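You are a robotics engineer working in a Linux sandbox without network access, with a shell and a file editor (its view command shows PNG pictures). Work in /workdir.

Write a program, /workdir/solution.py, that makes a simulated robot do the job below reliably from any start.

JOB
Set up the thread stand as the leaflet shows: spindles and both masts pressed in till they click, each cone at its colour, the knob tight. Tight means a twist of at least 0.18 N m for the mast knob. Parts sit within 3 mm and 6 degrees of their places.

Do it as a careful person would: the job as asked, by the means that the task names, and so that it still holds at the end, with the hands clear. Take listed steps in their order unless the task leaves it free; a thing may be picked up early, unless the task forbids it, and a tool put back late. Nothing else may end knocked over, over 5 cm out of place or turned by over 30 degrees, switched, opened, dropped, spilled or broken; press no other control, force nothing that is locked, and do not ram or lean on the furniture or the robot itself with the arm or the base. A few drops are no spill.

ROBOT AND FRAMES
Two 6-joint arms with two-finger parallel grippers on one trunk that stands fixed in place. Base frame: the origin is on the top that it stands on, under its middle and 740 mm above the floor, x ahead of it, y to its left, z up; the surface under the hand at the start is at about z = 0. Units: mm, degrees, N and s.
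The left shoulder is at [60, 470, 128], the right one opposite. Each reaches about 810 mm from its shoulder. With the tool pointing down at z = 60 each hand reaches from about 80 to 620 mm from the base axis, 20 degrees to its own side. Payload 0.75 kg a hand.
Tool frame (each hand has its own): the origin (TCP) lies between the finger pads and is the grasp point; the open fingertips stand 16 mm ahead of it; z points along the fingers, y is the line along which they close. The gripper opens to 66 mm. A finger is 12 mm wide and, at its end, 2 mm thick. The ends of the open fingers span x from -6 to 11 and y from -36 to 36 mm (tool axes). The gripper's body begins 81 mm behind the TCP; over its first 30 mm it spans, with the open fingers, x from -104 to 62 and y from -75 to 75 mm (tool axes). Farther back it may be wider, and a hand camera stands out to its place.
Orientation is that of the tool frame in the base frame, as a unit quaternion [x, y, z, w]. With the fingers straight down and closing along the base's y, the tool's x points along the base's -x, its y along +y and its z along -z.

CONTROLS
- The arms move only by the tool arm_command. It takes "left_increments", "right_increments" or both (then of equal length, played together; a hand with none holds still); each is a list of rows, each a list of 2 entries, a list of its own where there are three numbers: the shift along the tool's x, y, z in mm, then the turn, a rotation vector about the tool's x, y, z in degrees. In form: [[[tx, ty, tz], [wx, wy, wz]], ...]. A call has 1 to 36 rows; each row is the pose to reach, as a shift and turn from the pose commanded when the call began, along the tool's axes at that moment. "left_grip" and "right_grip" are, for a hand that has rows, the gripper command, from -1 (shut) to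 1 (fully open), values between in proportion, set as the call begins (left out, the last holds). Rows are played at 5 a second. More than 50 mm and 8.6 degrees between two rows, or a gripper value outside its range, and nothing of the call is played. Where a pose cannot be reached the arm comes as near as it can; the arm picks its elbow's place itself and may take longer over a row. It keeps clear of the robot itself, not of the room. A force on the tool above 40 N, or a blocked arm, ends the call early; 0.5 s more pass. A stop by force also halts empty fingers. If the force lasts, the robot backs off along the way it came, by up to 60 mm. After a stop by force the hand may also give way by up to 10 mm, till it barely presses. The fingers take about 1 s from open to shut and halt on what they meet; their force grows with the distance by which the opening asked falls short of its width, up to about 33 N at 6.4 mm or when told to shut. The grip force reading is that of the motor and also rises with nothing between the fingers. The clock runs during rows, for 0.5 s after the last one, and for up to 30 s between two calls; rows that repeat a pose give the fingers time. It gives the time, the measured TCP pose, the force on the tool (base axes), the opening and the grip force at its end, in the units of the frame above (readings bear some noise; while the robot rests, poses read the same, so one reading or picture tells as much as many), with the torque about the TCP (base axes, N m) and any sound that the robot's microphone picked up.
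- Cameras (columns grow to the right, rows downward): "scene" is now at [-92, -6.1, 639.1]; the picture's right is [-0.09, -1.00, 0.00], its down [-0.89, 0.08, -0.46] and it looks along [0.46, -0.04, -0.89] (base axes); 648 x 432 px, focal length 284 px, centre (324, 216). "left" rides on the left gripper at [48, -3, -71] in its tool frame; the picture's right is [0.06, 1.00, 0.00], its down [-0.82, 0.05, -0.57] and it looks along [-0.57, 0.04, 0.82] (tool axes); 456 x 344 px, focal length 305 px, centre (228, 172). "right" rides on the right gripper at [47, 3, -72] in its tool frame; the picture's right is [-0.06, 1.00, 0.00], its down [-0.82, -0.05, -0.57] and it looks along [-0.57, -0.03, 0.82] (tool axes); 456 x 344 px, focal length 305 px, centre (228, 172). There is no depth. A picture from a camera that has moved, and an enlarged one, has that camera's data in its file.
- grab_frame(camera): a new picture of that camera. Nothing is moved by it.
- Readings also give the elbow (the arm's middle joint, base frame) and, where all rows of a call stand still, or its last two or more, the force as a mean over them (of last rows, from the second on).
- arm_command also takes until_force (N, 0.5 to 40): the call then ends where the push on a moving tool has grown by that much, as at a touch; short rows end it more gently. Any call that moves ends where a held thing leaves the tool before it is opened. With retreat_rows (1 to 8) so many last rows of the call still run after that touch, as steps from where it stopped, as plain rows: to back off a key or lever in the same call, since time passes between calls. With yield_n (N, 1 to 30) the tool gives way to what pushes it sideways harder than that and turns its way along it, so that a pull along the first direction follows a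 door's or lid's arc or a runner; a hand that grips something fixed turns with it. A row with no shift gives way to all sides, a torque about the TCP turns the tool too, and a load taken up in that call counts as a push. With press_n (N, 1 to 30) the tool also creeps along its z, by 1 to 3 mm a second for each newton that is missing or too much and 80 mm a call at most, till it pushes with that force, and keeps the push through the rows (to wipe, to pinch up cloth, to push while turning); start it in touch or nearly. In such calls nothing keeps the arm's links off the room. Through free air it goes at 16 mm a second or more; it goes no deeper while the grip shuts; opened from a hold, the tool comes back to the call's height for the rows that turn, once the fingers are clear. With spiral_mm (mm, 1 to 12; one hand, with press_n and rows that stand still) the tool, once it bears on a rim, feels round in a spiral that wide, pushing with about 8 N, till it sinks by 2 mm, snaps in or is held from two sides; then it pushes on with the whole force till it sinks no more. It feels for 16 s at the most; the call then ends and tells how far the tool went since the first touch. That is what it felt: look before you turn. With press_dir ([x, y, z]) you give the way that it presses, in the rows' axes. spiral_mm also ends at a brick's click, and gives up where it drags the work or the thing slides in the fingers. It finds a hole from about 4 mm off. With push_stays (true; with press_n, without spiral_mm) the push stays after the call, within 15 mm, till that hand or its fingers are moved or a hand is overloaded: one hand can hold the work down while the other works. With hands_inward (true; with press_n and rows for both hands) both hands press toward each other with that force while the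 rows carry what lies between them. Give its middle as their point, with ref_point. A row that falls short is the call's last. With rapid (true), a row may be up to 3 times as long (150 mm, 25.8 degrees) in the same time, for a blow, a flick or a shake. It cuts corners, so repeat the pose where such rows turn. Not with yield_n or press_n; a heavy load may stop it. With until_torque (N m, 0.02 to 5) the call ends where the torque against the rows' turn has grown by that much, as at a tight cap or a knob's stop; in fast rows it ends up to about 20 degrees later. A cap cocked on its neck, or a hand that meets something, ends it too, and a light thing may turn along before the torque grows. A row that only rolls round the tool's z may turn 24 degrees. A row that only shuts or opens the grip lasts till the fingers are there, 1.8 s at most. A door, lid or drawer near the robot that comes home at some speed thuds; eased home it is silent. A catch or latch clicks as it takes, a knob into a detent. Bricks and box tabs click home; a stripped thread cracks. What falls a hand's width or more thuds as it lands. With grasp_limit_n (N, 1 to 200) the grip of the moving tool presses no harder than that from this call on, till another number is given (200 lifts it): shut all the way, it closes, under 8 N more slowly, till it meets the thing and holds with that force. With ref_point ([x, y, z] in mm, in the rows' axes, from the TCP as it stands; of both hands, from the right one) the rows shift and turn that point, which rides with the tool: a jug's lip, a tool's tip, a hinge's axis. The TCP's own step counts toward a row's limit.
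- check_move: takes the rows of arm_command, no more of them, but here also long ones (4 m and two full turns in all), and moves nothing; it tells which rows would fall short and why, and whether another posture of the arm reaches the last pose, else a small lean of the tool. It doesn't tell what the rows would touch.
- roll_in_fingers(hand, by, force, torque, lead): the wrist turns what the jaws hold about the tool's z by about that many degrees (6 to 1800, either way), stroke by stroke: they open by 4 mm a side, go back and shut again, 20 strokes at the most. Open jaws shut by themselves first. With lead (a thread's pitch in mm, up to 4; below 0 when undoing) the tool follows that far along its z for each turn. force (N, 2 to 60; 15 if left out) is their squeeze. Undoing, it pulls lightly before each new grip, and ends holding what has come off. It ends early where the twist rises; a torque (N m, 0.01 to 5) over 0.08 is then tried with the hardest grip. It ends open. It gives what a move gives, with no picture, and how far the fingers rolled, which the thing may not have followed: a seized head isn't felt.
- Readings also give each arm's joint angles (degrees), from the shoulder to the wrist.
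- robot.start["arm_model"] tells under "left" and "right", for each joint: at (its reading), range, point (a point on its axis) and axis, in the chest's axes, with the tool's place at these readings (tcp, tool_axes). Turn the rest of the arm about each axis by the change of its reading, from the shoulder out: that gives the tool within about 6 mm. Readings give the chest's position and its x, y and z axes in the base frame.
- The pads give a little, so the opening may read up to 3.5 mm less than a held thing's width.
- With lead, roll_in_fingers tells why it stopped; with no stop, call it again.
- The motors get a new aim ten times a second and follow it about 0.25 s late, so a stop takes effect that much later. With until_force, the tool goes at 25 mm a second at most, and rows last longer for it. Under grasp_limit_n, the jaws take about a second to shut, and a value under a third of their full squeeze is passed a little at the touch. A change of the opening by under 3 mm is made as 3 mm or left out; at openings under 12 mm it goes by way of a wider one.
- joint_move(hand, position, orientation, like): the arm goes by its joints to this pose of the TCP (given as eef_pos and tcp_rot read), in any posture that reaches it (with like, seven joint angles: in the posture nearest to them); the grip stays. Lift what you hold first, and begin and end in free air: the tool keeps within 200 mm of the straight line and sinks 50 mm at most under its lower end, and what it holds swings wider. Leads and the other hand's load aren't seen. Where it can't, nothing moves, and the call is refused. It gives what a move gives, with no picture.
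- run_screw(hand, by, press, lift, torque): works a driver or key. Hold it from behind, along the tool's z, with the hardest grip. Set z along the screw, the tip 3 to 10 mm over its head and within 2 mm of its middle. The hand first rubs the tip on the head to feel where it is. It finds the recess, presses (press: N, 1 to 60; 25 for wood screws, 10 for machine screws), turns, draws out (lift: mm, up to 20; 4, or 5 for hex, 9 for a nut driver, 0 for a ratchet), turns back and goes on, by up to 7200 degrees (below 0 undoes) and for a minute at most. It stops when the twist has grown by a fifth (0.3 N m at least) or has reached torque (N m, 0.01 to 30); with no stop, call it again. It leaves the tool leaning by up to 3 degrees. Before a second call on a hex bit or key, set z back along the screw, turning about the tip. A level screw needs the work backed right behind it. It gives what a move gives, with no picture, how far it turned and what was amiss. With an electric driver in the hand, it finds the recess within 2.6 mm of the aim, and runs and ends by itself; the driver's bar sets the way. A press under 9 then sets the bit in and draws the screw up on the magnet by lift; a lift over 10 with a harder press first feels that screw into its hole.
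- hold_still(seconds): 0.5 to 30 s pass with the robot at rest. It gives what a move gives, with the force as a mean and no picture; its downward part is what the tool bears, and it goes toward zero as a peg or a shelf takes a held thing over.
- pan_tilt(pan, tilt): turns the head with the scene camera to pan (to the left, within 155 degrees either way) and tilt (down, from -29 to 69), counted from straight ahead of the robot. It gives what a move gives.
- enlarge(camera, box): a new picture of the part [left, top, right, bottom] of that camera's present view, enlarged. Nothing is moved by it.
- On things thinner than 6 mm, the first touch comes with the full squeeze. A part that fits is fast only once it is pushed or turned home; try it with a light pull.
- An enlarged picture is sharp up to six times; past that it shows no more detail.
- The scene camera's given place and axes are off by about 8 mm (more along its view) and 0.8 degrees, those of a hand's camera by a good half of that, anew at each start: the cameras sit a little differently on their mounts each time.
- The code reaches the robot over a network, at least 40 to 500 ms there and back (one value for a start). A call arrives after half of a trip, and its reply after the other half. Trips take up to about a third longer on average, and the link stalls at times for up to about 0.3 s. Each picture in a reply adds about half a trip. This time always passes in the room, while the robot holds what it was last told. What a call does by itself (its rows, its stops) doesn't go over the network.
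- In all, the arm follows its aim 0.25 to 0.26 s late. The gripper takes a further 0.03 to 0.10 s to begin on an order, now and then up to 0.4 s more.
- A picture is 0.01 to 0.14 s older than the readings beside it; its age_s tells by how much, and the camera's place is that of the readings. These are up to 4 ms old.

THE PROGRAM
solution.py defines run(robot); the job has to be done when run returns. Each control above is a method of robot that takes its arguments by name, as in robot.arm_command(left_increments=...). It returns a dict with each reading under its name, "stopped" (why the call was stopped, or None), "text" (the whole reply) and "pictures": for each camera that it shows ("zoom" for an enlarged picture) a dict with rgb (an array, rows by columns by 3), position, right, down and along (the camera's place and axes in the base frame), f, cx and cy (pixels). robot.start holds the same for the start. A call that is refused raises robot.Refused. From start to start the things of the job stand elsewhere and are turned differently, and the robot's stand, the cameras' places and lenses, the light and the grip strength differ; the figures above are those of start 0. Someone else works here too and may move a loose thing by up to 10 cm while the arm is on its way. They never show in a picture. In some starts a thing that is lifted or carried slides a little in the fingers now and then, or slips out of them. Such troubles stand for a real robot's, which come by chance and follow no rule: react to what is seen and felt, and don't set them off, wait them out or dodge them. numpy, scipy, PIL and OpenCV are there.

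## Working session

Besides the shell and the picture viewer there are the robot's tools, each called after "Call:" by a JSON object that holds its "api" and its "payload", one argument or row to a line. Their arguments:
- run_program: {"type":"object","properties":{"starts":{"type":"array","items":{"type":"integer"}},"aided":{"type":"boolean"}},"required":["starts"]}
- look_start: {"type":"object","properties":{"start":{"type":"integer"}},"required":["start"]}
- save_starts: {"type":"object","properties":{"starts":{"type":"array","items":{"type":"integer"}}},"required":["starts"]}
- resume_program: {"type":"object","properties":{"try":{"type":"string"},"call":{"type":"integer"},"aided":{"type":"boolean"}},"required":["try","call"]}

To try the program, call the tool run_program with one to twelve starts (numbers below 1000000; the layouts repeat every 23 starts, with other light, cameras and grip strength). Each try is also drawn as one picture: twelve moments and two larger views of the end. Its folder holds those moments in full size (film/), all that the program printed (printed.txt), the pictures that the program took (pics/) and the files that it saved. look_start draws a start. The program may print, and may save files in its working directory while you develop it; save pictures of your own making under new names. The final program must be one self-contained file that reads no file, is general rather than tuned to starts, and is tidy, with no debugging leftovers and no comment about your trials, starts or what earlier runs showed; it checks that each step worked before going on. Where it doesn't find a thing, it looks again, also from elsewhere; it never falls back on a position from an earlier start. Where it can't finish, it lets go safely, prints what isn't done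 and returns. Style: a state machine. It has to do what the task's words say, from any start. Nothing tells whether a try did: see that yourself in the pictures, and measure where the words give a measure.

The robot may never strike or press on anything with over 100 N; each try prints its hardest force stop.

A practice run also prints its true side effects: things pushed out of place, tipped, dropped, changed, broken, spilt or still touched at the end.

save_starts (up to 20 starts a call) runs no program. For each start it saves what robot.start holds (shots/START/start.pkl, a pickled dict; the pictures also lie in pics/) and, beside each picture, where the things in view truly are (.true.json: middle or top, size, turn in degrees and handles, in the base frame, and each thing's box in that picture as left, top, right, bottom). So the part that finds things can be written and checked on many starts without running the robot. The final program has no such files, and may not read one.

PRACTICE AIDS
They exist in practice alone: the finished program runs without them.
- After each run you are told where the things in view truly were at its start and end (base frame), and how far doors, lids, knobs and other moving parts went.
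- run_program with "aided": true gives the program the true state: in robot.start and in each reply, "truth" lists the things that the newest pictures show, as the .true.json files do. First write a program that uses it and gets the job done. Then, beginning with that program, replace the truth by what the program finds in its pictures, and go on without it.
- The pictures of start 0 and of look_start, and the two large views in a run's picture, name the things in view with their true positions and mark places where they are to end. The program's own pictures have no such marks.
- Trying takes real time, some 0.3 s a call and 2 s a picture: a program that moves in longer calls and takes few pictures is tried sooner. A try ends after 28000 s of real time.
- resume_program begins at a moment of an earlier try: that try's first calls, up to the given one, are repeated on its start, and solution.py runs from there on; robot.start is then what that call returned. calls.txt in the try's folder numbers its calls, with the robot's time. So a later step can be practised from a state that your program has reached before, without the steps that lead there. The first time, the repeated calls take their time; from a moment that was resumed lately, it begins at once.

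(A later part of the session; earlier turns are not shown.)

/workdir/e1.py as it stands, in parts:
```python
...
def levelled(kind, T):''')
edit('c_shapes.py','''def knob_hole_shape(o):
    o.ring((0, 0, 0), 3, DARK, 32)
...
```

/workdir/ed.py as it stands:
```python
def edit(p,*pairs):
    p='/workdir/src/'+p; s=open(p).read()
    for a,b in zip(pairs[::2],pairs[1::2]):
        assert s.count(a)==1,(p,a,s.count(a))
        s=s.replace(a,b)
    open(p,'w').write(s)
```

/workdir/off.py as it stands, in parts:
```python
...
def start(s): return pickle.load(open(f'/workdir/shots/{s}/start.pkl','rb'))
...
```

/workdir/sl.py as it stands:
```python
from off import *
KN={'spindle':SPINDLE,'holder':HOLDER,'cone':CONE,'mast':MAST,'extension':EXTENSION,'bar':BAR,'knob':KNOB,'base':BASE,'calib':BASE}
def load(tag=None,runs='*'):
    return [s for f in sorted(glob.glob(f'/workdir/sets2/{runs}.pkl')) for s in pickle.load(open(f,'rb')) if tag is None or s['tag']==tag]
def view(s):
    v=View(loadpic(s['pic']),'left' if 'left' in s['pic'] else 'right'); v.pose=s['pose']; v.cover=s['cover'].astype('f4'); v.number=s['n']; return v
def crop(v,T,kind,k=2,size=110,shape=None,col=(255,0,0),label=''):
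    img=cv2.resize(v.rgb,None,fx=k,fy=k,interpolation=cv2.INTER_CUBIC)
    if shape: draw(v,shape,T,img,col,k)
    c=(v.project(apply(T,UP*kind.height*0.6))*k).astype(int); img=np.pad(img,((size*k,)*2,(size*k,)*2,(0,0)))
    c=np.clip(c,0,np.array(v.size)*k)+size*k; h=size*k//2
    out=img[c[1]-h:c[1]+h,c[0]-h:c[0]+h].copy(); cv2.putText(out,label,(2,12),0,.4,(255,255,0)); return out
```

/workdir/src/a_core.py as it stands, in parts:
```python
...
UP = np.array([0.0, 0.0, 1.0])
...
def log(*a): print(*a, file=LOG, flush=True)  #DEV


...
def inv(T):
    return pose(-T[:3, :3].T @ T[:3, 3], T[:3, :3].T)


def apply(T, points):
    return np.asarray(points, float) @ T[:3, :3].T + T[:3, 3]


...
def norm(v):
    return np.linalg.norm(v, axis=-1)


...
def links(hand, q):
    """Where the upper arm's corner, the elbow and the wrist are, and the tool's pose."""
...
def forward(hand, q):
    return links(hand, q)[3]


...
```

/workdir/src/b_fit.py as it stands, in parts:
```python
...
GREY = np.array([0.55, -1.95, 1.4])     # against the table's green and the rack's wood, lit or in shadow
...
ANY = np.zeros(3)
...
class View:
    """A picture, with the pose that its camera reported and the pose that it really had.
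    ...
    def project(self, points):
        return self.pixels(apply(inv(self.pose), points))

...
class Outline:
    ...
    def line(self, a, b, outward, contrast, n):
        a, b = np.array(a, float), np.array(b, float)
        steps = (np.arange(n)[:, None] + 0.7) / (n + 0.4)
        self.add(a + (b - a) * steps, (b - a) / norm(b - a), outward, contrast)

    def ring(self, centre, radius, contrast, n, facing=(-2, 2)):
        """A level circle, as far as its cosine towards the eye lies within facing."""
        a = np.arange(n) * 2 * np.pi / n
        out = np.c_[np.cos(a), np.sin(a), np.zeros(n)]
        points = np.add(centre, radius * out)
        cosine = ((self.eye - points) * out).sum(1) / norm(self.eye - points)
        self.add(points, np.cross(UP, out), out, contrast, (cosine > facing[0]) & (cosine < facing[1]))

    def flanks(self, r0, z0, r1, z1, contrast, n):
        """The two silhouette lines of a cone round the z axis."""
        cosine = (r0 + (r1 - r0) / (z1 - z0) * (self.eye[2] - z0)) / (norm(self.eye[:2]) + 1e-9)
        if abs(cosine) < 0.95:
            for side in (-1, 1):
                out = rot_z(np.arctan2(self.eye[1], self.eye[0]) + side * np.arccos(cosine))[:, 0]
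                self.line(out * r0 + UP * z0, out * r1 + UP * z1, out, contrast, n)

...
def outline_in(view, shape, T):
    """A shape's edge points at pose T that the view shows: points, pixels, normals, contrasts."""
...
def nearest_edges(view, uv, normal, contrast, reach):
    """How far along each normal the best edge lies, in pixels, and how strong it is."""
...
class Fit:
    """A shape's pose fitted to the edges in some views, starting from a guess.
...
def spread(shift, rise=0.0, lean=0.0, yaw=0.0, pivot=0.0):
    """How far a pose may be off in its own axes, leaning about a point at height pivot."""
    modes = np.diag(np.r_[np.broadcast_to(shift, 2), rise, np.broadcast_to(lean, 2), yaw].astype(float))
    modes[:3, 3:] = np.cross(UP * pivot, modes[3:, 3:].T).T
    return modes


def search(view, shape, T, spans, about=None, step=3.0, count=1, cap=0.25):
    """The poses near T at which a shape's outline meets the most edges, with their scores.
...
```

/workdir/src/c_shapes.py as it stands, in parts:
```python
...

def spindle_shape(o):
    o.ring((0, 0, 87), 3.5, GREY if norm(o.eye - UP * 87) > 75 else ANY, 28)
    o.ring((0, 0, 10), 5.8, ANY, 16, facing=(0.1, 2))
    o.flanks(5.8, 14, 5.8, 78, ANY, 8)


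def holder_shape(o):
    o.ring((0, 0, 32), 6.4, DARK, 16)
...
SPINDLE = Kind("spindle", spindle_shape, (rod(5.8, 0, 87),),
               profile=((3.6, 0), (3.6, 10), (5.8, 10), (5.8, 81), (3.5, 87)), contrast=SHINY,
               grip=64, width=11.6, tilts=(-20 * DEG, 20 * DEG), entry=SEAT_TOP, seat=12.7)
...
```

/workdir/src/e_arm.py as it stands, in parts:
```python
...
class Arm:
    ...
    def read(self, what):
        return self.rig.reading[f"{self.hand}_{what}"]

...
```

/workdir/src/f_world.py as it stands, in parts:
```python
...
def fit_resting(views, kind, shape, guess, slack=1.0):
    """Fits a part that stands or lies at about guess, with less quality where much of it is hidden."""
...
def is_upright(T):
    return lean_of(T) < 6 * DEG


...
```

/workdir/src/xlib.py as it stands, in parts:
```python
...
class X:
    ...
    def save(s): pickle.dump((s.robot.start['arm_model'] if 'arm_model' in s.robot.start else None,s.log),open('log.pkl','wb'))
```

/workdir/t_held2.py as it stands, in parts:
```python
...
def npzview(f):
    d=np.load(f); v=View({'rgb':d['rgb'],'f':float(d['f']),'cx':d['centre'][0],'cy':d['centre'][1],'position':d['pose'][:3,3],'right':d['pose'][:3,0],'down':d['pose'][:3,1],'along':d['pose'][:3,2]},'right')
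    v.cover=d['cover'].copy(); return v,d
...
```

View /workdir/view/m.png

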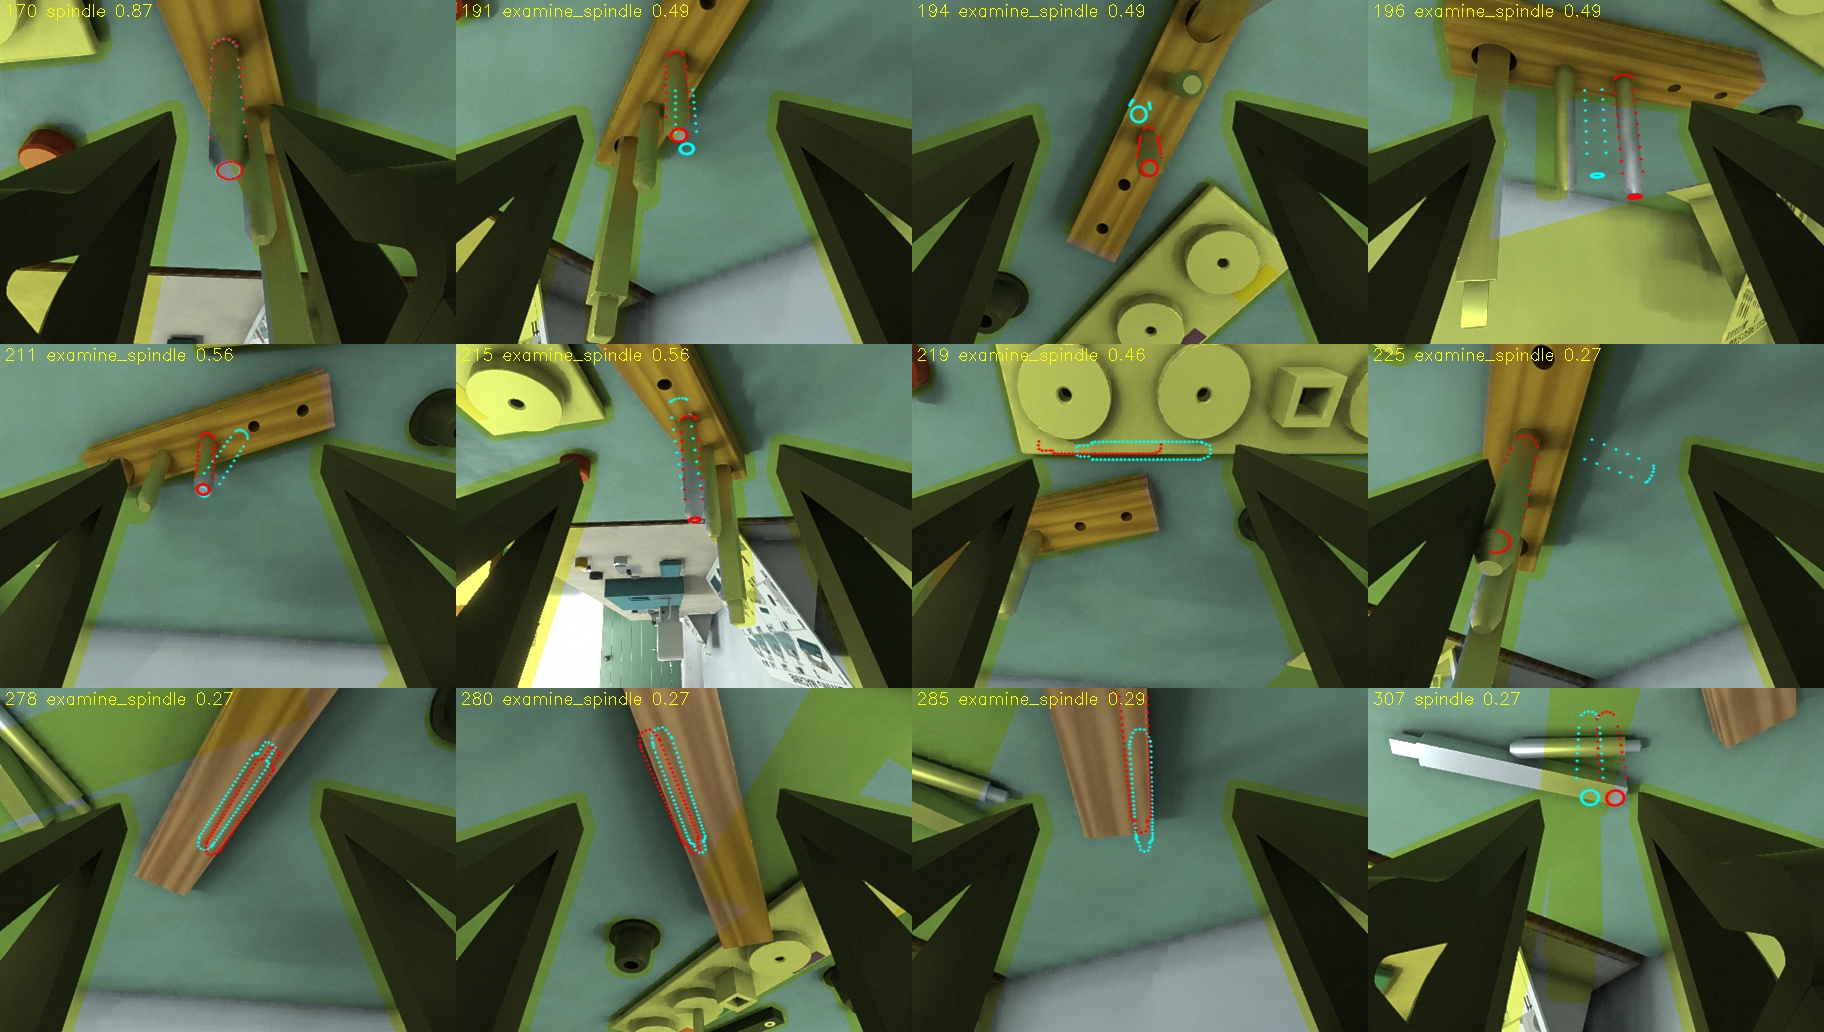

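```bash
cd /workdir && cat > t_drops.py <<'EOF'
import glob,re,sys
for run in sorted(glob.glob('runs/0[3-9][0-9]_start*')):
    n=int(run[5:8])
    if n<int(sys.argv[1]) or n in (38,39,40,41,42,44,46,47,48,49): continue
    try: L=open(run+'/log.txt').read().split('\n')
    except: continue
    pick=None; out=[]
    for i,l in enumerate(L):
        if l.startswith('pick '): pick=l
        if l.startswith('SETBACK') and 'left the tool' in l:
            nxt=next((x for x in L[i:] if x.startswith(('pick ','press '))),'END')
            name=re.match(r'pick (.*?) \[',pick)[1]
            row=re.search(r'row (\d+)',l)[1]
            f=lambda x: ' '.join(x.split('lean')[0].split())[5:]+' lean'+x.split('lean')[1].split('to')[0] if x.startswith('pick') else x
            out.append(f"   {l.split()[1]:6} row {row:2} {'thud' if 'thud' in L[i-1] else '    '} {f(pick)} -> {f(nxt)}")
    if out: print(run[5:], open(run+'/printed.txt').read().strip().split('\n')[-1][:40]); print('\n'.join(out))
EOF
python3 t_drops.py 35 | cut -c1-170; cat exp/d2.py
```

```text
035_start15 The thread stand is set up.
   haul   row 4       guide bar [157.72 30.77 0. ] lean 0  -> spindle [ 419.34 -201.21 15. ] lean 0 
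035_start3 The thread stand is set up.
   place  row 25      cone holder [ 260.84 -268.03 0. ] lean 0  -> spindle [ 359.89 -293.79 15. ] lean 0 
035_start9 The thread stand is set up.
   place  row 7       cone holder [ 213.63 -279.95 0. ] lean 0  -> cone holder [ 112.7 -292.64 0. ] lean 0 
036_start4 Not done: 1 x mast extension, 1 x guide 
   pick   row 8       spindle [329.95 -44.95 6.09] lean 90  -> spindle [330.29 -45.56 6.28] lean 90 
036_start5 Not done: 2 x cone holder, 4 x cone, 1 x
   place  row 16 thud cone holder [ 158.03 -202.67 0. ] lean 0  -> cone holder [ 164.63 -104.66 0. ] lean 0 
036_start6 The thread stand is set up.
   pick   row 10      spindle [346.57 6.72 6.02] lean 90  -> spindle [349.55 1.88 6.48] lean 90 
   place  row 9  thud yellow cone [329.47 501.9 0. ] lean 0  -> yellow cone [343.69 508.41 0. ] lean 0 
037_start114 Not done: 4 x spindle, 4 x cone holder, 
   place  row 5       spindle [ 389.25 -229.47 15. ] lean 0  -> END
037_start99 The thread stand is set up.
   haul   row 2       cone holder [ 147.3 -119.11 0. ] lean 0  -> spindle [ 419.46 -209.43 15. ] lean 0 
043_start122 The thread stand is set up.
   haul   row 3       cone holder [ 145.44 -120.39 0. ] lean 0  -> spindle [ 418.95 -209.87 15. ] lean 0 
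043_start124 The thread stand is set up.
   place  row 6       teal cone [182.49 207.58 0. ] lean 0  -> teal cone [181.63 207.36 0.43] lean 0 
   place  row 5       mast extension [ 214.63 -384.3 0. ] lean 0  -> mast extension [ 213.15 -387.75 -0.16] lean 0 
045_start129 The thread stand is set up.
   place  row 3       spindle [ 392.65 -257.79 15. ] lean 0  -> press spindle right
   place  row 9  thud cone holder [ 241.61 -262.25 0. ] lean 0  -> cone holder [ 250.74 -255.51 0.43] lean 0 
   place  row 16 thud knob [ 284.08 -479.26 0. ] lean 0  -> knob [ 312.31 -413.42 0. ] lean 0 
045_start130 The thread stand is set up.
   haul   row 4       guide bar [157.97 30.76 0. ] lean 0  -> spindle [ 418.27 -201.96 15. ] lean 0 
045_start131 The thread stand is set up.
   place  row 5       guide bar [225.79 13.92 0. ] lean 0  -> guide bar [222.13 11.32 0. ] lean 0 
   place  row 10 thud cone holder [ 528.56 -383.85 0. ] lean 0  -> cone holder [ 520.78 -384.8 -0.19] lean 0 
045_start133 The thread stand is set up.
   place  row 7       yellow cone [294.72 477.26 0. ] lean 0  -> yellow cone [294.89 480.11 -0.61] lean 0 
   place  row 6       yellow cone [294.89 480.11 -0.61] lean 0  -> yellow cone [296.79 480.07 -0.37] lean 0 
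045_start137 The thread stand is set up.
   place  row 20 thud mast extension [ 250.93 -227.68 0. ] lean 0  -> spindle [ 388.54 -231.11 15. ] lean 0 
050_start144 Not done: 1 x guide bar, 1 x knob
   place  row 18 thud teal cone [284.95 318.32 0. ] lean 0  -> teal cone [287.29 195.92 0. ] lean 0 
   place  row 5       guide bar [141.53 114.2 0. ] lean 0  -> guide bar [137.11 115.84 0.61] lean 0 
   place  row 7  thud guide bar [137.11 115.84 0.61] lean 0  -> guide bar [139.41 118.11 0.79] lean 0 
   place  row 11 thud guide bar [139.41 118.11 0.79] lean 0  -> END
050_start145 The thread stand is set up.
   place  row 8  thud teal cone [239.54 274.59 0. ] lean 0  -> teal cone [240.3 273.7 1.28] lean 0 
050_start147 The thread stand is set up.
   pick   row 7       cone holder [179.8 44.93 0. ] lean 0  -> cone holder [175.14 47.65 0.74] lean 0 
   place  row 6       mast extension [ 214.27 -383.42 -0.23] lean 0  -> mast extension [ 216.59 -380.28 -0.26] lean 0 
050_start149 Not done: 2 x spindle, 4 x cone holder, 
   pick   row 10      spindle [ 504.2 -305.59 15. ] lean 0  -> spindle [ 519.88 -340.09 15. ] lean 0 


DEV_SETBACKS = 14
def _inject(robot):
    seed = int(abs(robot.start["right_eef_pos"][0] * 10 + robot.start["left_eef_pos"][1] * 1000))
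    random = np.random.default_rng(seed)
    todo = [[SPINDLE, CONE, EXTENSION], [HOLDER, MAST, KNOB]][random.integers(2)]
    skip = {k: int(random.integers(len(seats_for(k)))) for k in todo}
    log("WILL DROP", [(k.name, n) for k, n in skip.items()])
    plain = Job.travel
    def travel(self, arm, T, opening=None, parking=False, margin=16.0):
        if self.held is None or arm.hand != self.carry.hand or self.carry.thing.kind not in skip:
            return plain(self, arm, T, opening, parking, margin)
        kind = self.carry.thing.kind
        skip[kind] -= 1
        if skip[kind] >= 0:
            return plain(self, arm, T, opening, parking, margin)
        del skip[kind]
        self.park(next(other for other in self.rig.arms.values() if other is not arm))
        load = apply(self.held, kind.skin); self.busy = arm.hand
        route = find_route(arm.hand, arm.pose(), T, arm.opening(), self.obstacles(), load, margin)
        poses = [S for A, B in zip((arm.pose(), *route), route) for S in straight(A, B, 28)]
        far = [i for i, S in enumerate(poses) if gap(S, poses[0]) > 30 and gap(S, T) > 70] or [len(poses) // 2]
        i = far[random.integers(len(far))]
        arm.follow(poses[:i + 1])
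        S = poses[i]
        for _ in range(20):
            R = S @ pose(R=turn(np.r_[rot_z(random.uniform(0, 6.28))[:2, 0], 0] * 28 * DEG))
            if joint_margin(inverse(arm.hand, R)) > 3 * DEG and clearance(arm.hand, R, 66, self.obstacles(), load) > 10:
                arm.glide(R); break
        arm.set_opening(wide_for(kind))
        log("DROPPED", self.carry.thing, "at", arm.pose()[:3, 3])
        arm.glide(S); arm.set_opening(0)
        raise Setback("injected drop")
    Job.travel = travel


def run(robot):
    if resume(robot): return
    _inject(robot)
    job = Job(robot)
    job.run(job.begin)
```

```bash
cd /workdir && cat > t_hole.py <<'EOF'
import sys
sys.argv=['x']
from t_held2 import *
R='runs/050_start149/dbg/'
imgs=[]
for ns in ((191,194,196),(211,213,215)):
    vs=[npzview(glob.glob(R+'%04d_ex*.npz'%n)[0]) for n in ns]; T=vs[0][1]['fit']; vs=[v for v,_ in vs]
    f=Fit(vs,spindle_shape,T,spread(1,1,.01),reaches=(3,2,2)); print(f.quality,f.count,fit_resting(vs,SPINDLE,spindle_shape,T).quality)
    for v in vs:
        g=Fit([v],spindle_shape,T,spread(1,1,.01),reaches=(3,2,2)); print('   ',g.quality,g.count,len(outline_in(v,spindle_shape,T)[0]))
        img=crop(v,T,SPINDLE,3,130)
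        k=3; full=cv2.resize(v.rgb,None,fx=k,fy=k,interpolation=cv2.INTER_CUBIC)
        p,uv,nr,c=outline_in(v,spindle_shape,f.pose); off,s=nearest_edges(v,uv,nr,c,2)
        for q,o,ss in zip(uv*k,off,s): cv2.circle(full,(int(q[0]),int(q[1])),1,(0,255,0) if abs(o)<1.2 and ss>.12 else (255,255,0) if abs(o)<1.2 and ss>.03 else (255,0,0),-1)
        cc=(v.project(apply(T,UP*50))*k).astype(int)+300; full=np.pad(full,((300,300),(300,300),(0,0)))
        imgs.append(full[cc[1]-220:cc[1]+220,cc[0]-130:cc[0]+130])
save('view/m.png',imgs,6)
EOF
python3 t_hole.py
```

```text
0.5674881923746411 93 0.5674908395880661
    0.8244523546307155 45 50
    0.7706489743062815 40 48
    0.30467908898460994 18 51
0.6270660301683818 106 0.6271195847304517
    0.860331164310611 48 51
    0.5356185708590763 31 51
    0.6628075302933213 36 51
```

View /workdir/view/m.png

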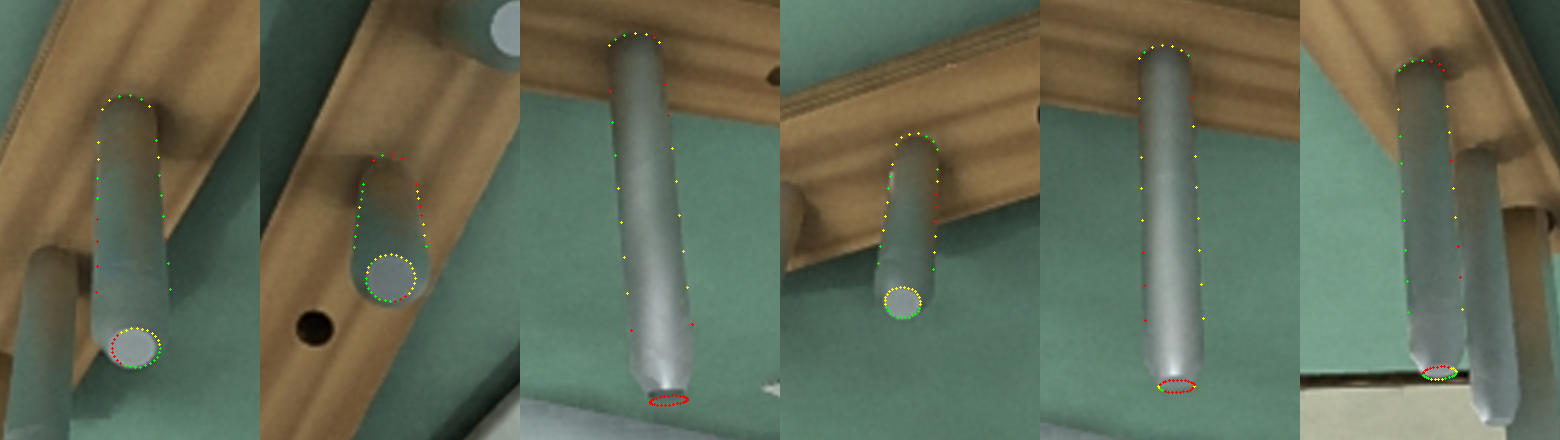

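```bash
cd /workdir && cat > /tmp/v.py <<'EOF'
import numpy as np,glob,cv2
ims=[np.load(glob.glob('/workdir/runs/050_start144/dbg/%04d_*.npz'%n)[0])['rgb'] for n in (577,579,581,587,589,591,650,652)]
cv2.imwrite('/workdir/view/m.png',np.vstack([np.hstack(ims[:4]),np.hstack(ims[4:])])[...,::-1])
EOF
python3 /tmp/v.py
```

```text
(no output)
```

View /workdir/view/m.png

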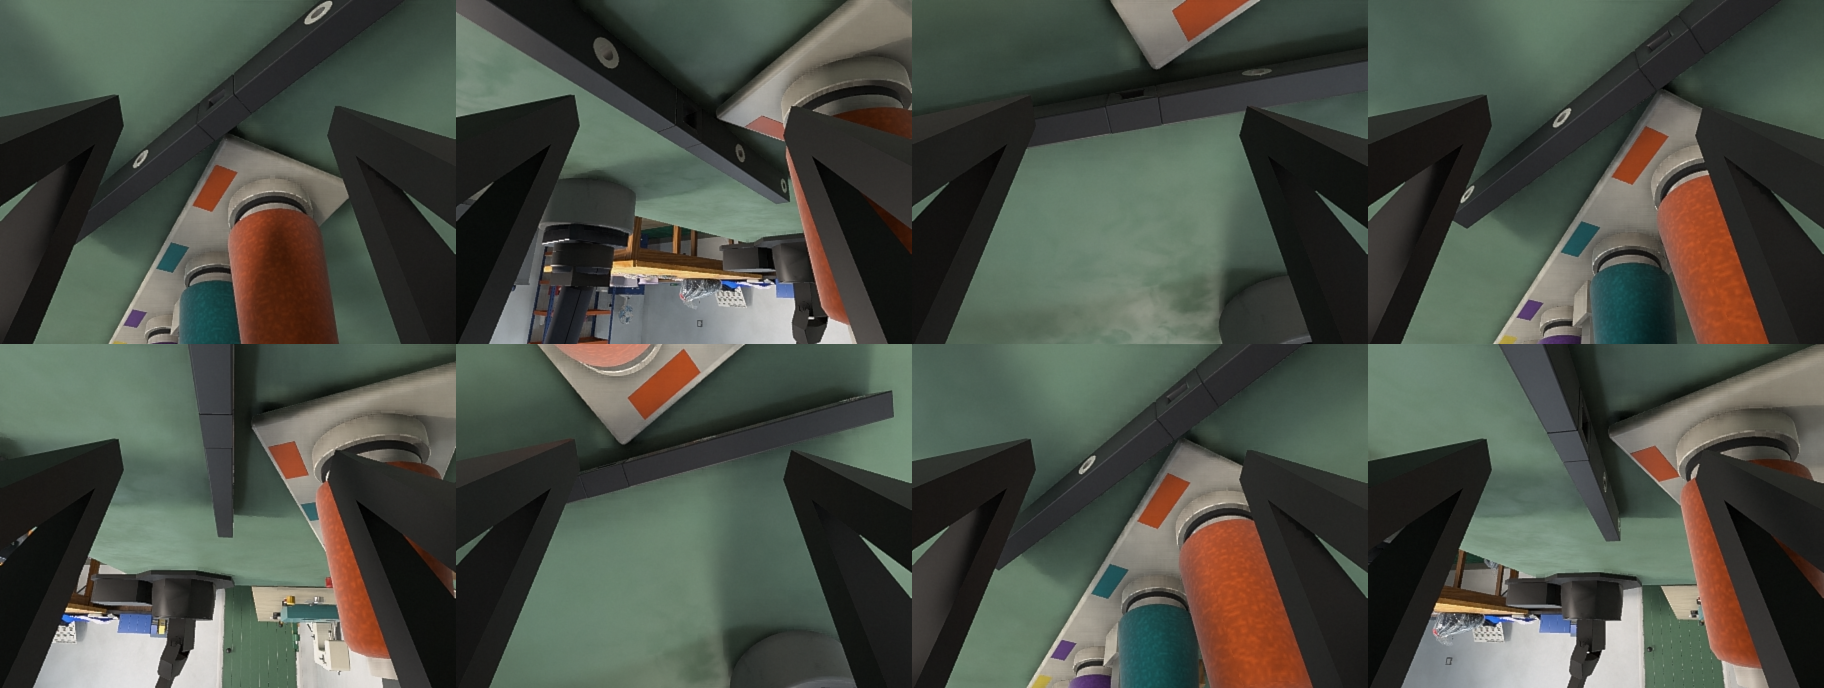

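```bash
cd /workdir && cat src/a_core.py
```

```text
"""Sets up the overlock thread stand as its leaflet shows.

The program finds the parts with the scene camera, calibrates both arms on the stand's
base, slides the base to where the arms can work on it, and fits the parts in the
leaflet's order. Lengths are in mm and angles in radians; poses are 4 x 4 matrices.
"""
import functools
import itertools
from dataclasses import dataclass

import cv2
import numpy as np
from scipy.spatial.transform import Rotation

DEG = np.pi / 180
UP = np.array([0.0, 0.0, 1.0])
HANDS = ("left", "right")
np.set_printoptions(precision=2, suppress=True, linewidth=170)  #DEV
LOG = open("log.txt", "w") if __name__ != "offline" else None  #DEV
def log(*a): print(*a, file=LOG, flush=True)  #DEV


class Setback(Exception):
    """A step did not work; the state machine looks again and has another go."""


# ---------------------------------------------------------------- geometry

def turn(rotvec):
    return cv2.Rodrigues(np.array(rotvec, float))[0]


def rotvec(R):
    return Rotation.from_matrix(R[:3, :3]).as_rotvec()


def rot_z(a):
    c, s = np.cos(a), np.sin(a)
    return np.array([[c, -s, 0], [s, c, 0], [0, 0, 1]])


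def rot_y(a):
    c, s = np.cos(a), np.sin(a)
    return np.array([[c, 0, s], [0, 1, 0], [-s, 0, c]])


def pose(p=(0, 0, 0), R=np.eye(3)):
    T = np.eye(4)
    T[:3, :3], T[:3, 3] = R, p
    return T


def flat(x, y, yaw=0.0, z=0.0):
    return pose((x, y, z), rot_z(yaw))


def inv(T):
    return pose(-T[:3, :3].T @ T[:3, 3], T[:3, :3].T)


def apply(T, points):
    return np.asarray(points, float) @ T[:3, :3].T + T[:3, 3]


def shifted(T, by):
    return pose(by) @ T


def nudge(x):
    """The pose of a shift x[:3] and a rotation vector x[3:]."""
    return pose(x[:3], turn(x[3:]))


def twist(T):
    return np.r_[T[:3, 3], rotvec(T)]


def yaw_of(T):
    return np.arctan2(T[1, 0], T[0, 0])


def lean_of(T):
    return np.arccos(np.clip(T[2, 2], -1, 1))


def wrap(a, period=2 * np.pi):
    return (a + period / 2) % period - period / 2


def norm(v):
    return np.linalg.norm(v, axis=-1)


def gap(A, B):
    """Distance between two poses, seen from above."""
    return norm(A[:2, 3] - B[:2, 3])


def effort(A, B):
    """The length of a move, with a degree of turn counted as 4 mm."""
    cosine = np.clip((np.sum(A[:3, :3] * B[:3, :3]) - 1) / 2, -1, 1)
    return max(norm(A[:3, 3] - B[:3, 3]), 4 * np.arccos(cosine) / DEG)


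def between(A, B, shares):
    turned = rotvec(inv(A) @ B)
    return [pose(A[:3, 3] + s * (B[:3, 3] - A[:3, 3]), A[:3, :3] @ turn(s * turned)) for s in shares]


def straight(A, B, step):
    """Poses on the straight way from A to B, slowing down at both ends."""
    n = int(1.5 * effort(A, B) / step) + 1
    return between(A, B, (1 - np.cos(np.pi * np.arange(1, n + 1) / n)) / 2)


def tool_down(p, heading, tilt=0.0):
    """The tool at p, its camera looking along heading, its fingers tilted that way."""
    return pose(p, rot_z(heading) @ rot_y(np.pi - tilt))


def heading_of(T):
    return np.arctan2(-T[0, 1], T[1, 1])


# ---------------------------------------------------------------- arm kinematics

SHOULDER = {"left": np.array([60.0, 470.0, 128.0]), "right": np.array([60.0, -470.0, 128.0])}
UPPER_ARM = np.array([59.55, 0.0, 300.0])
FOREARM, HAND = 300.0, 199.73
JOINT_LOW = np.array([-150, -70, 24, -120, 12, -163]) * DEG
JOINT_HIGH = np.array([150, 66, 168, 120, 120, 163]) * DEG


def links(hand, q):
    """Where the upper arm's corner, the elbow and the wrist are, and the tool's pose."""
    R = rot_z(q[0]) @ rot_y(q[1])
    corner = SHOULDER[hand] + R[:, 2] * UPPER_ARM[2]
    elbow = SHOULDER[hand] + R @ UPPER_ARM
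    R = R @ rot_y(q[2])
    wrist = elbow + R[:, 2] * FOREARM
    R = R @ rot_z(q[3]) @ rot_y(q[4]) @ rot_z(q[5])
    return corner, elbow, wrist, pose(wrist + R[:, 2] * HAND, R)


def forward(hand, q):
    return links(hand, q)[3]


def difference(T, S):
    """The shift and the turn from S to T, in the base's axes."""
    return np.r_[(T - S)[:3, 3], rotvec(T @ inv(S))]


def jacobian(hand, q):
    return np.transpose([difference(forward(hand, q + dq), forward(hand, q)) for dq in 1e-5 * np.eye(6)]) / 1e-5


def inverse(hand, T):
    """Joint angles for a tool pose, elbow up; None beyond the arm's reach."""
    w = T[:3, 3] - T[:3, 2] * HAND - SHOULDER[hand]
    upper, d = norm(UPPER_ARM), norm(w)
    if not 20 < d < upper + FOREARM:
        return None
    bend = np.arctan2(UPPER_ARM[0], UPPER_ARM[2])
    waist = np.arctan2(w[1], w[0])
    shoulder = (np.arctan2(norm(w[:2]), w[2]) - bend
                - np.arccos((upper ** 2 + d ** 2 - FOREARM ** 2) / (2 * upper * d)))
    elbow = np.pi + bend - np.arccos((upper ** 2 + FOREARM ** 2 - d ** 2) / (2 * upper * FOREARM))
    M = (rot_z(waist) @ rot_y(shoulder + elbow)).T @ T[:3, :3]
    return np.array([waist, shoulder, elbow, np.arctan2(M[1, 2], M[0, 2]),
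                     np.arccos(np.clip(M[2, 2], -1, 1)), np.arctan2(M[2, 1], -M[2, 0])])


def joint_room(q):
    """How far each joint is from the ends of its range, and the arm from folding onto itself."""
    folded = 0.22 * q[1] + q[2] + 0.3 * q[4] * np.cos(q[3])
    return np.r_[np.minimum(q - JOINT_LOW, JOINT_HIGH - q), 167 * DEG - folded]


def joint_margin(q):
    return -np.pi if q is None else joint_room(q).min()


def joint_friction(hand, q):
    """How far each joint sags under its aim, and how far it trails it when it moves."""
    _, elbow, wrist, T = links(hand, q)
    out = rot_z(q[0])[:, 0]
    reach = [(p - SHOULDER[hand]) @ out for p in (elbow, wrist, T[:3, 3])]
    load = np.dot(reach, [0.0091, 0.0084, 0.0029])
    sag = np.array([0, -0.1 - 0.174 * load, -0.33, 0, -0.4 * (reach[2] - reach[1]) / 300, 0])
    trail = np.array([0.09, 0.55 + 0.082 * abs(load), 0.42, 0.11, 0.21, 0.15])
    return sag * DEG, trail * DEG
```

```bash
cd /workdir && cat > /tmp/v.py <<'EOF'
import numpy as np,glob,cv2
L=lambda n:np.load(glob.glob('/workdir/runs/050_start144/dbg/%04d_*.npz'%n)[0])['rgb']
def c(n,x,y,s=40):
    im=np.pad(L(n),((s,s),(s,s),(0,0)))[y:y+2*s,x:x+2*s]
    return (255*(cv2.resize(im,(400,400),interpolation=cv2.INTER_CUBIC)/255.)**.5).astype('u1')
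a=[c(577,215,105),c(577,316,14),c(587,290,42),c(505,218,134)]
b=[c(579,232,118),c(579,150,52),c(581,222,96),c(505,228,245)]
cv2.imwrite('/workdir/view/m.png',np.vstack([np.hstack(a),np.hstack(b)])[...,::-1])
EOF
python3 /tmp/v.py; python3 - <<'EOF'
import json
for t in json.load(open('/workdir/shots/0/pics/000_scene.true.json'))['things']:
    if 'bar' in str(t): print(t)
EOF
```

```text
{'name': 'thread guide bar', 'centre': [175.0, 41.0, 7.0], 'size': [320.0, 24.0, 14.0], 'yaw': 85.0, 'tilt': 0, 'foot_top_z': [0.0, 14.0], 'box': [229, 230, 364, 245]}
```

View /workdir/view/m.png

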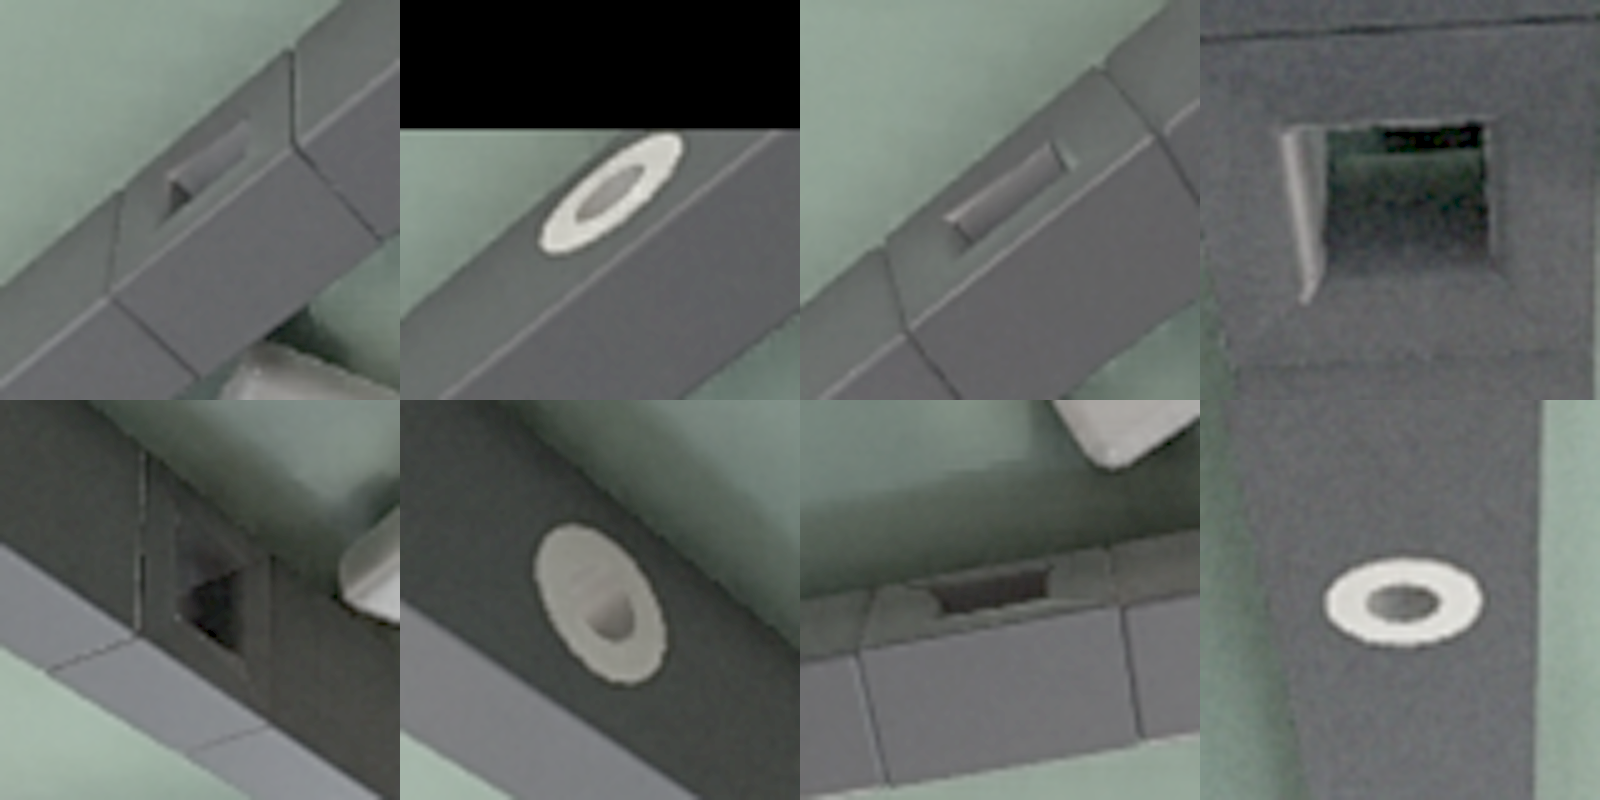

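```bash
cd /workdir && python3 - <<'EOF'
from ed import edit
edit('c_shapes.py',
'''def spindle_shape(o):
    o.ring((0, 0, 87), 3.5, GREY if norm(o.eye - UP * 87) > 75 else ANY, 28)
''','''def spindle_shape(o):
    if o.eye[2] - 87 > 0.5 * norm(o.eye[:2]):
        o.ring((0, 0, 87), 3.5, GREY if norm(o.eye - UP * 87) > 75 else ANY, 28)
    else:
        o.flanks(5.8, 81, 3.5, 87, ANY, 3)
        o.ring((0, 0, 87), 3.5, ANY, 8, facing=(-2, -0.3))
''')
EOF
cat > /tmp/t.py <<'EOF'
import sys
sys.argv=['x']; sys.path.insert(0,'/workdir')
from t_held2 import *
import collections
c=collections.Counter()
for f in sorted(glob.glob('runs/0[345]*/dbg/*spindle.npz')):
    d=np.load(f); e=apply(inv(d['guess']),d['pose'][:3,3]); tag=f.split('/')[-1][5:-4]
    if is_upright(d['guess']): c[tag,int(np.degrees(np.arctan2(e[2]-87,norm(e[:2])))//10*10)]+=1
for k in sorted(c): print(k,c[k])
EOF
python3 /tmp/t.py; python3 t_hole.py; cat t_id.py | head -50
```

```text
('examine_spindle', 10) 7
('examine_spindle', 20) 23
('examine_spindle', 30) 3
('examine_spindle', 40) 1
('examine_spindle', 50) 17
('examine_spindle', 60) 1
('examine_spindle', 80) 1
('held_spindle', 20) 6
('held_spindle', 30) 144
('held_spindle', 40) 126
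('held_spindle', 50) 48
('placed_spindle', 30) 1
('placed_spindle', 40) 4
('placed_spindle', 50) 225
('placed_spindle', 60) 53
('placed_spindle', 70) 2
('spindle', 20) 1
('spindle', 30) 11
('spindle', 40) 251
('spindle', 50) 343
('spindle', 60) 71
('spindle', 70) 3
0.6939401909511558 100 0.693838729157951
    0.8244523546307155 45 50
    0.7706489743062815 40 48
    0.6554928689412045 25 32
0.7714353728654264 99 0.7745355318971021
    0.860331164310611 48 51
    0.5884774985637222 23 32
    0.7559018475835408 26 32
from t_lean import *
from t_st import state
import sys
def mkview(d):
    v=View.__new__(View); v.__dict__.update(d); v.cover=v.cover.copy(); v.blurred={}; return v
cases=[]
D=pickle.load(open('runs/041_start114/looks.pkl','rb')); w=state('041_start114')[1]['world']
w.slots=[s for s in w.slots if s[1] in(-1.0,77.0)]
for p,vs in D['looks'][:3]:
    for pair in ((0,1),(0,2),(1,2)):
        views=[mkview(vs[i]) for i in pair]
        for v in views:
            for k in [MOUNTS]+w.things(): k.hide_in(v)
        cases.append(('114',SPINDLE,np.array(p,float),views))
for names in (('0330','0342'),('0361','0372'),('0393','0424')):
    cases.append(('lean',HOLDER,np.array([191,-199,16.]),[npzview('036_start5',n) for n in names]))
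for r in sorted(glob.glob('runs/036_*'))+['runs/040_start114']:
    fs=sorted(glob.glob(r+'/dbg/*examine*.npz')); fs=[f for f in fs if '040' not in r or 'extension' not in f][:12]
    for a,b in zip(fs[::2],fs[1::2]):
        k=[k for k in ORDER if k.name.split()[-1]==a[:-4].split('_')[-1]][0]
        cases.append((r[5:]+' '+a.split('/')[-1][:4],k,apply(np.load(a)['guess'],UP*k.height/2),[npzview(r[5:],f.split('/')[-1][:-4]) for f in (a,b)]))
if __name__=='__main__':
  imgs=[]
  for i,(name,k,p,views) in enumerate(cases):
    if len(sys.argv)>1 and not eval(sys.argv[1]): continue
    t=time.time(); fit=identify(views,k,p,w.holes(k) if name=="114" else [])
    print(i,name,k.name,p.round(),'->',fit and ('q %.2f'%fit.quality,apply(fit.pose,UP*k.height/2).round(),fit.pose[:3,2]),'%.0fs'%(time.time()-t),flush=True)
    if fit:
        img=np.hstack([draw(v,fit.shape,fit.pose) for v in views]); cv2.putText(img,'%d %.2f'%(i,fit.quality),(5,30),0,1,(255,255,0),2); cv2.imwrite('view/id%02d.png'%i,img[...,::-1])
```

```bash
cd /workdir && sed -n 552,584p runs/050_start149/log.txt | cut -c1-160 | grep -v seen; python3 - <<'EOF'
from off import *
tr=pickle.load(open('runs/050_start149/trace.pkl','rb'))
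for hand,aim,aims,q,F,stopped,op,n in tr:
    if stopped and 'force' in stopped:
        print(n,hand,F,[x.round() for x in links(hand,q)[:3]],forward(hand,q)[:3].round(2), forward(hand,aims[-1])[:3,3])
EOF
python3 - <<'EOF'
import cv2,glob,numpy as np
ims=[cv2.resize(cv2.imread(f'/workdir/shots/{s}/pics/000_scene.png')[:300,324:],None,fx=.95,fy=.95) for s in range(0,23,2)]
cv2.imwrite('/workdir/view/m.png',np.vstack([np.hstack(ims[:6]),np.hstack(ims[6:])]))
EOF
```

```text
   #545 examine_spindle q=0.27 n=64 d [ 0.  14.5 26.4  0.3 -0.1 -0. ] at [ -60.3 -124.     5.7]
   #547 examine_spindle q=0.27 n=64 d [ 0.  14.5 26.4  0.3 -0.1 -0. ] at [ -60.3 -124.     5.7]
   #550 examine_spindle q=0.27 n=64 d [ 0.  14.5 26.4  0.3 -0.1 -0. ] at [ -60.3 -124.     5.7]
   #553 examine_spindle q=0.22 n=67 d [  27.9  -27.3   43.5 -113.2   60.7   76.6] at [266.2  29.   43.5]
   #555 examine_spindle q=0.22 n=67 d [  27.9  -27.3   43.5 -113.2   60.7   76.6] at [266.2  29.   43.5]
   #558 examine_spindle q=0.22 n=67 d [  27.9  -27.3   43.5 -113.2   60.7   76.6] at [266.2  29.   43.5]
   hunt spindle 0.44 [ 544. -386.    6.] lean 90
   hunt spindle 0.38 [ 728. -547.    6.] lean 90
      #565 arm_command ['stopped in row 12 (right hand): the force on the tool passed its limit at 56 N (the readings are from after the stop); the commanded po
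SETBACK hunt the right arm was stopped: stopped in row 12 (right hand): the force on the tool passed its limit at 56 N (the readings are from after the stop); t
== #565 recover t=1829
      opening 66 65.8 0.1
== #567 survey t=1832
== #574 choose t=1837
== #574 review t=1837
   #576 examine_spindle q=0.75 n=154 d [ 0.2 -0.1 -0.  -0.1  0.3  0. ] at [ 563.3 -337.6    6.6]
   #578 examine_spindle q=0.75 n=154 d [ 0.2 -0.1 -0.  -0.1  0.3  0. ] at [ 563.3 -337.6    6.6]
   #580 examine_spindle q=0.75 n=154 d [ 0.2 -0.1 -0.  -0.1  0.3  0. ] at [ 563.3 -337.6    6.6]
== #580 choose t=1856
== #580 review t=1856
      #583 arm_command ['stopped in row 13 (right hand): the force on the tool passed its limit at 56 N (the readings are from after the stop); the commanded po
SETBACK review the right arm was stopped: stopped in row 13 (right hand): the force on the tool passed its limit at 56 N (the readings are from after the stop);
== #583 recover t=1873
565 right [1.0, -0.8, 1.5, -0.08, -0.02, -0.2] [array([ 249., -519.,  356.]), array([ 293., -531.,  317.]), array([ 581., -606.,  282.])] [[  -0.76   -0.47    0.44  670.21]
 [  -0.4     0.88    0.24 -557.72]
 [  -0.51    0.     -0.86  109.49]] [ 674.22 -611.53   77.06]
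583 right [4.1, -0.6, 3.8, -0.12, 0.07, -0.12] [array([ 262., -533.,  340.]), array([ 302., -546.,  298.]), array([ 587., -636.,  272.])] [[  -0.67   -0.61    0.42  671.84]
 [  -0.52    0.79    0.32 -572.09]
 [  -0.53   -0.01   -0.85  102.62]] [ 674.22 -611.53   77.06]
```

View /workdir/view/m.png

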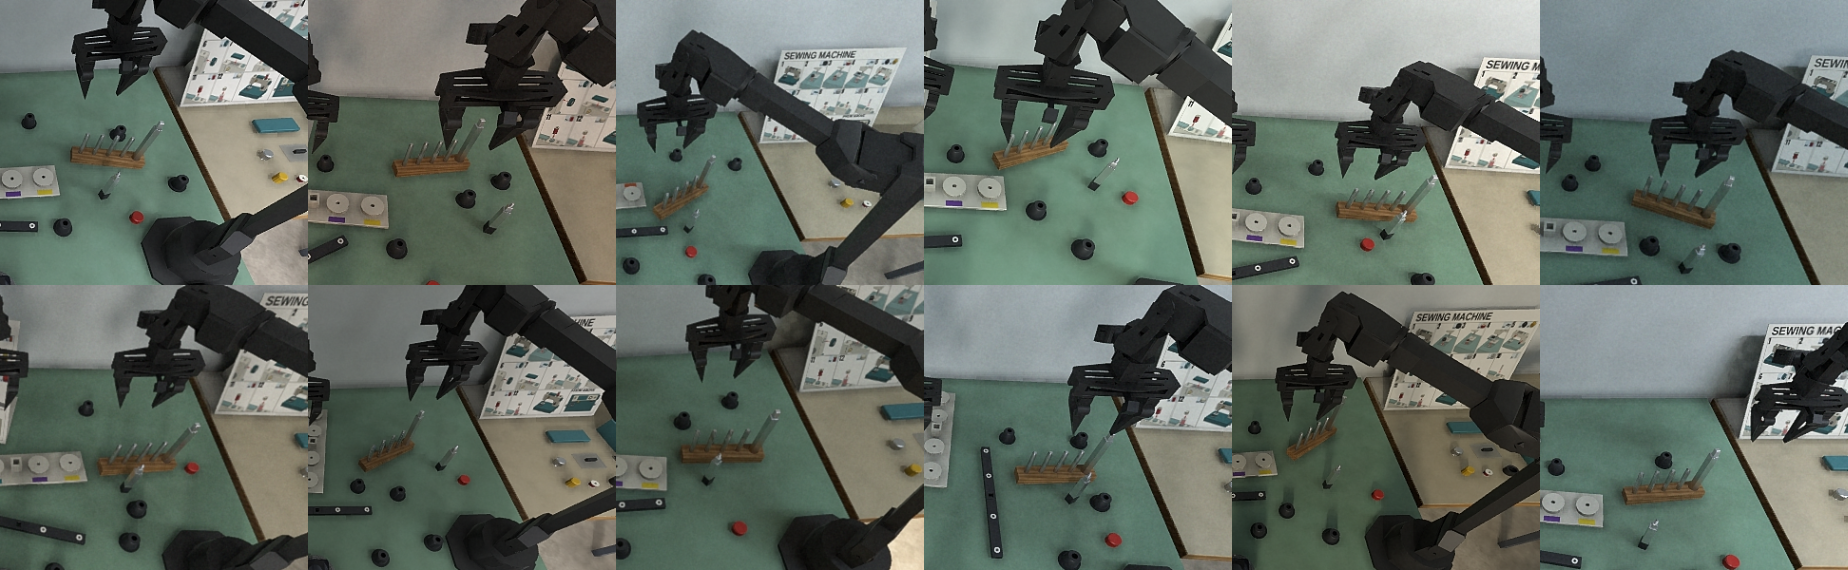

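```bash
cd /workdir && cat > /tmp/t.py <<'EOF'
import sys
sys.path.insert(0,'/workdir')
from off import *
ims=[]
for s in range(23):
    st=start(s); v=View(st['pictures']['scene'],'scene')
    g=np.stack(np.meshgrid(np.arange(850,380,-3.),np.arange(-400,-860,-3.),indexing='ij'),-1)
    P=np.dstack([g,np.zeros(g.shape[:2])]); im=cv2.remap(v.rgb,(v.project(P)-.5).astype('f4'),None,cv2.INTER_LINEAR)
    im=cv2.resize(im,None,fx=1.5,fy=1.5)
    for x in (550,650): cv2.line(im,(0,int((850-x)/2)),(300,int((850-x)/2)),(255,0,0),1)
    cv2.line(im,(100,0),(100,300),(255,0,0),1)
    ims.append(im)
ims.append(ims[-1]*0)
cv2.imwrite('view/m.png',np.vstack([np.hstack(ims[i:i+8]) for i in (0,8,16)])[...,::-1])
EOF
python3 /tmp/t.py
```

```text
(no output)
```

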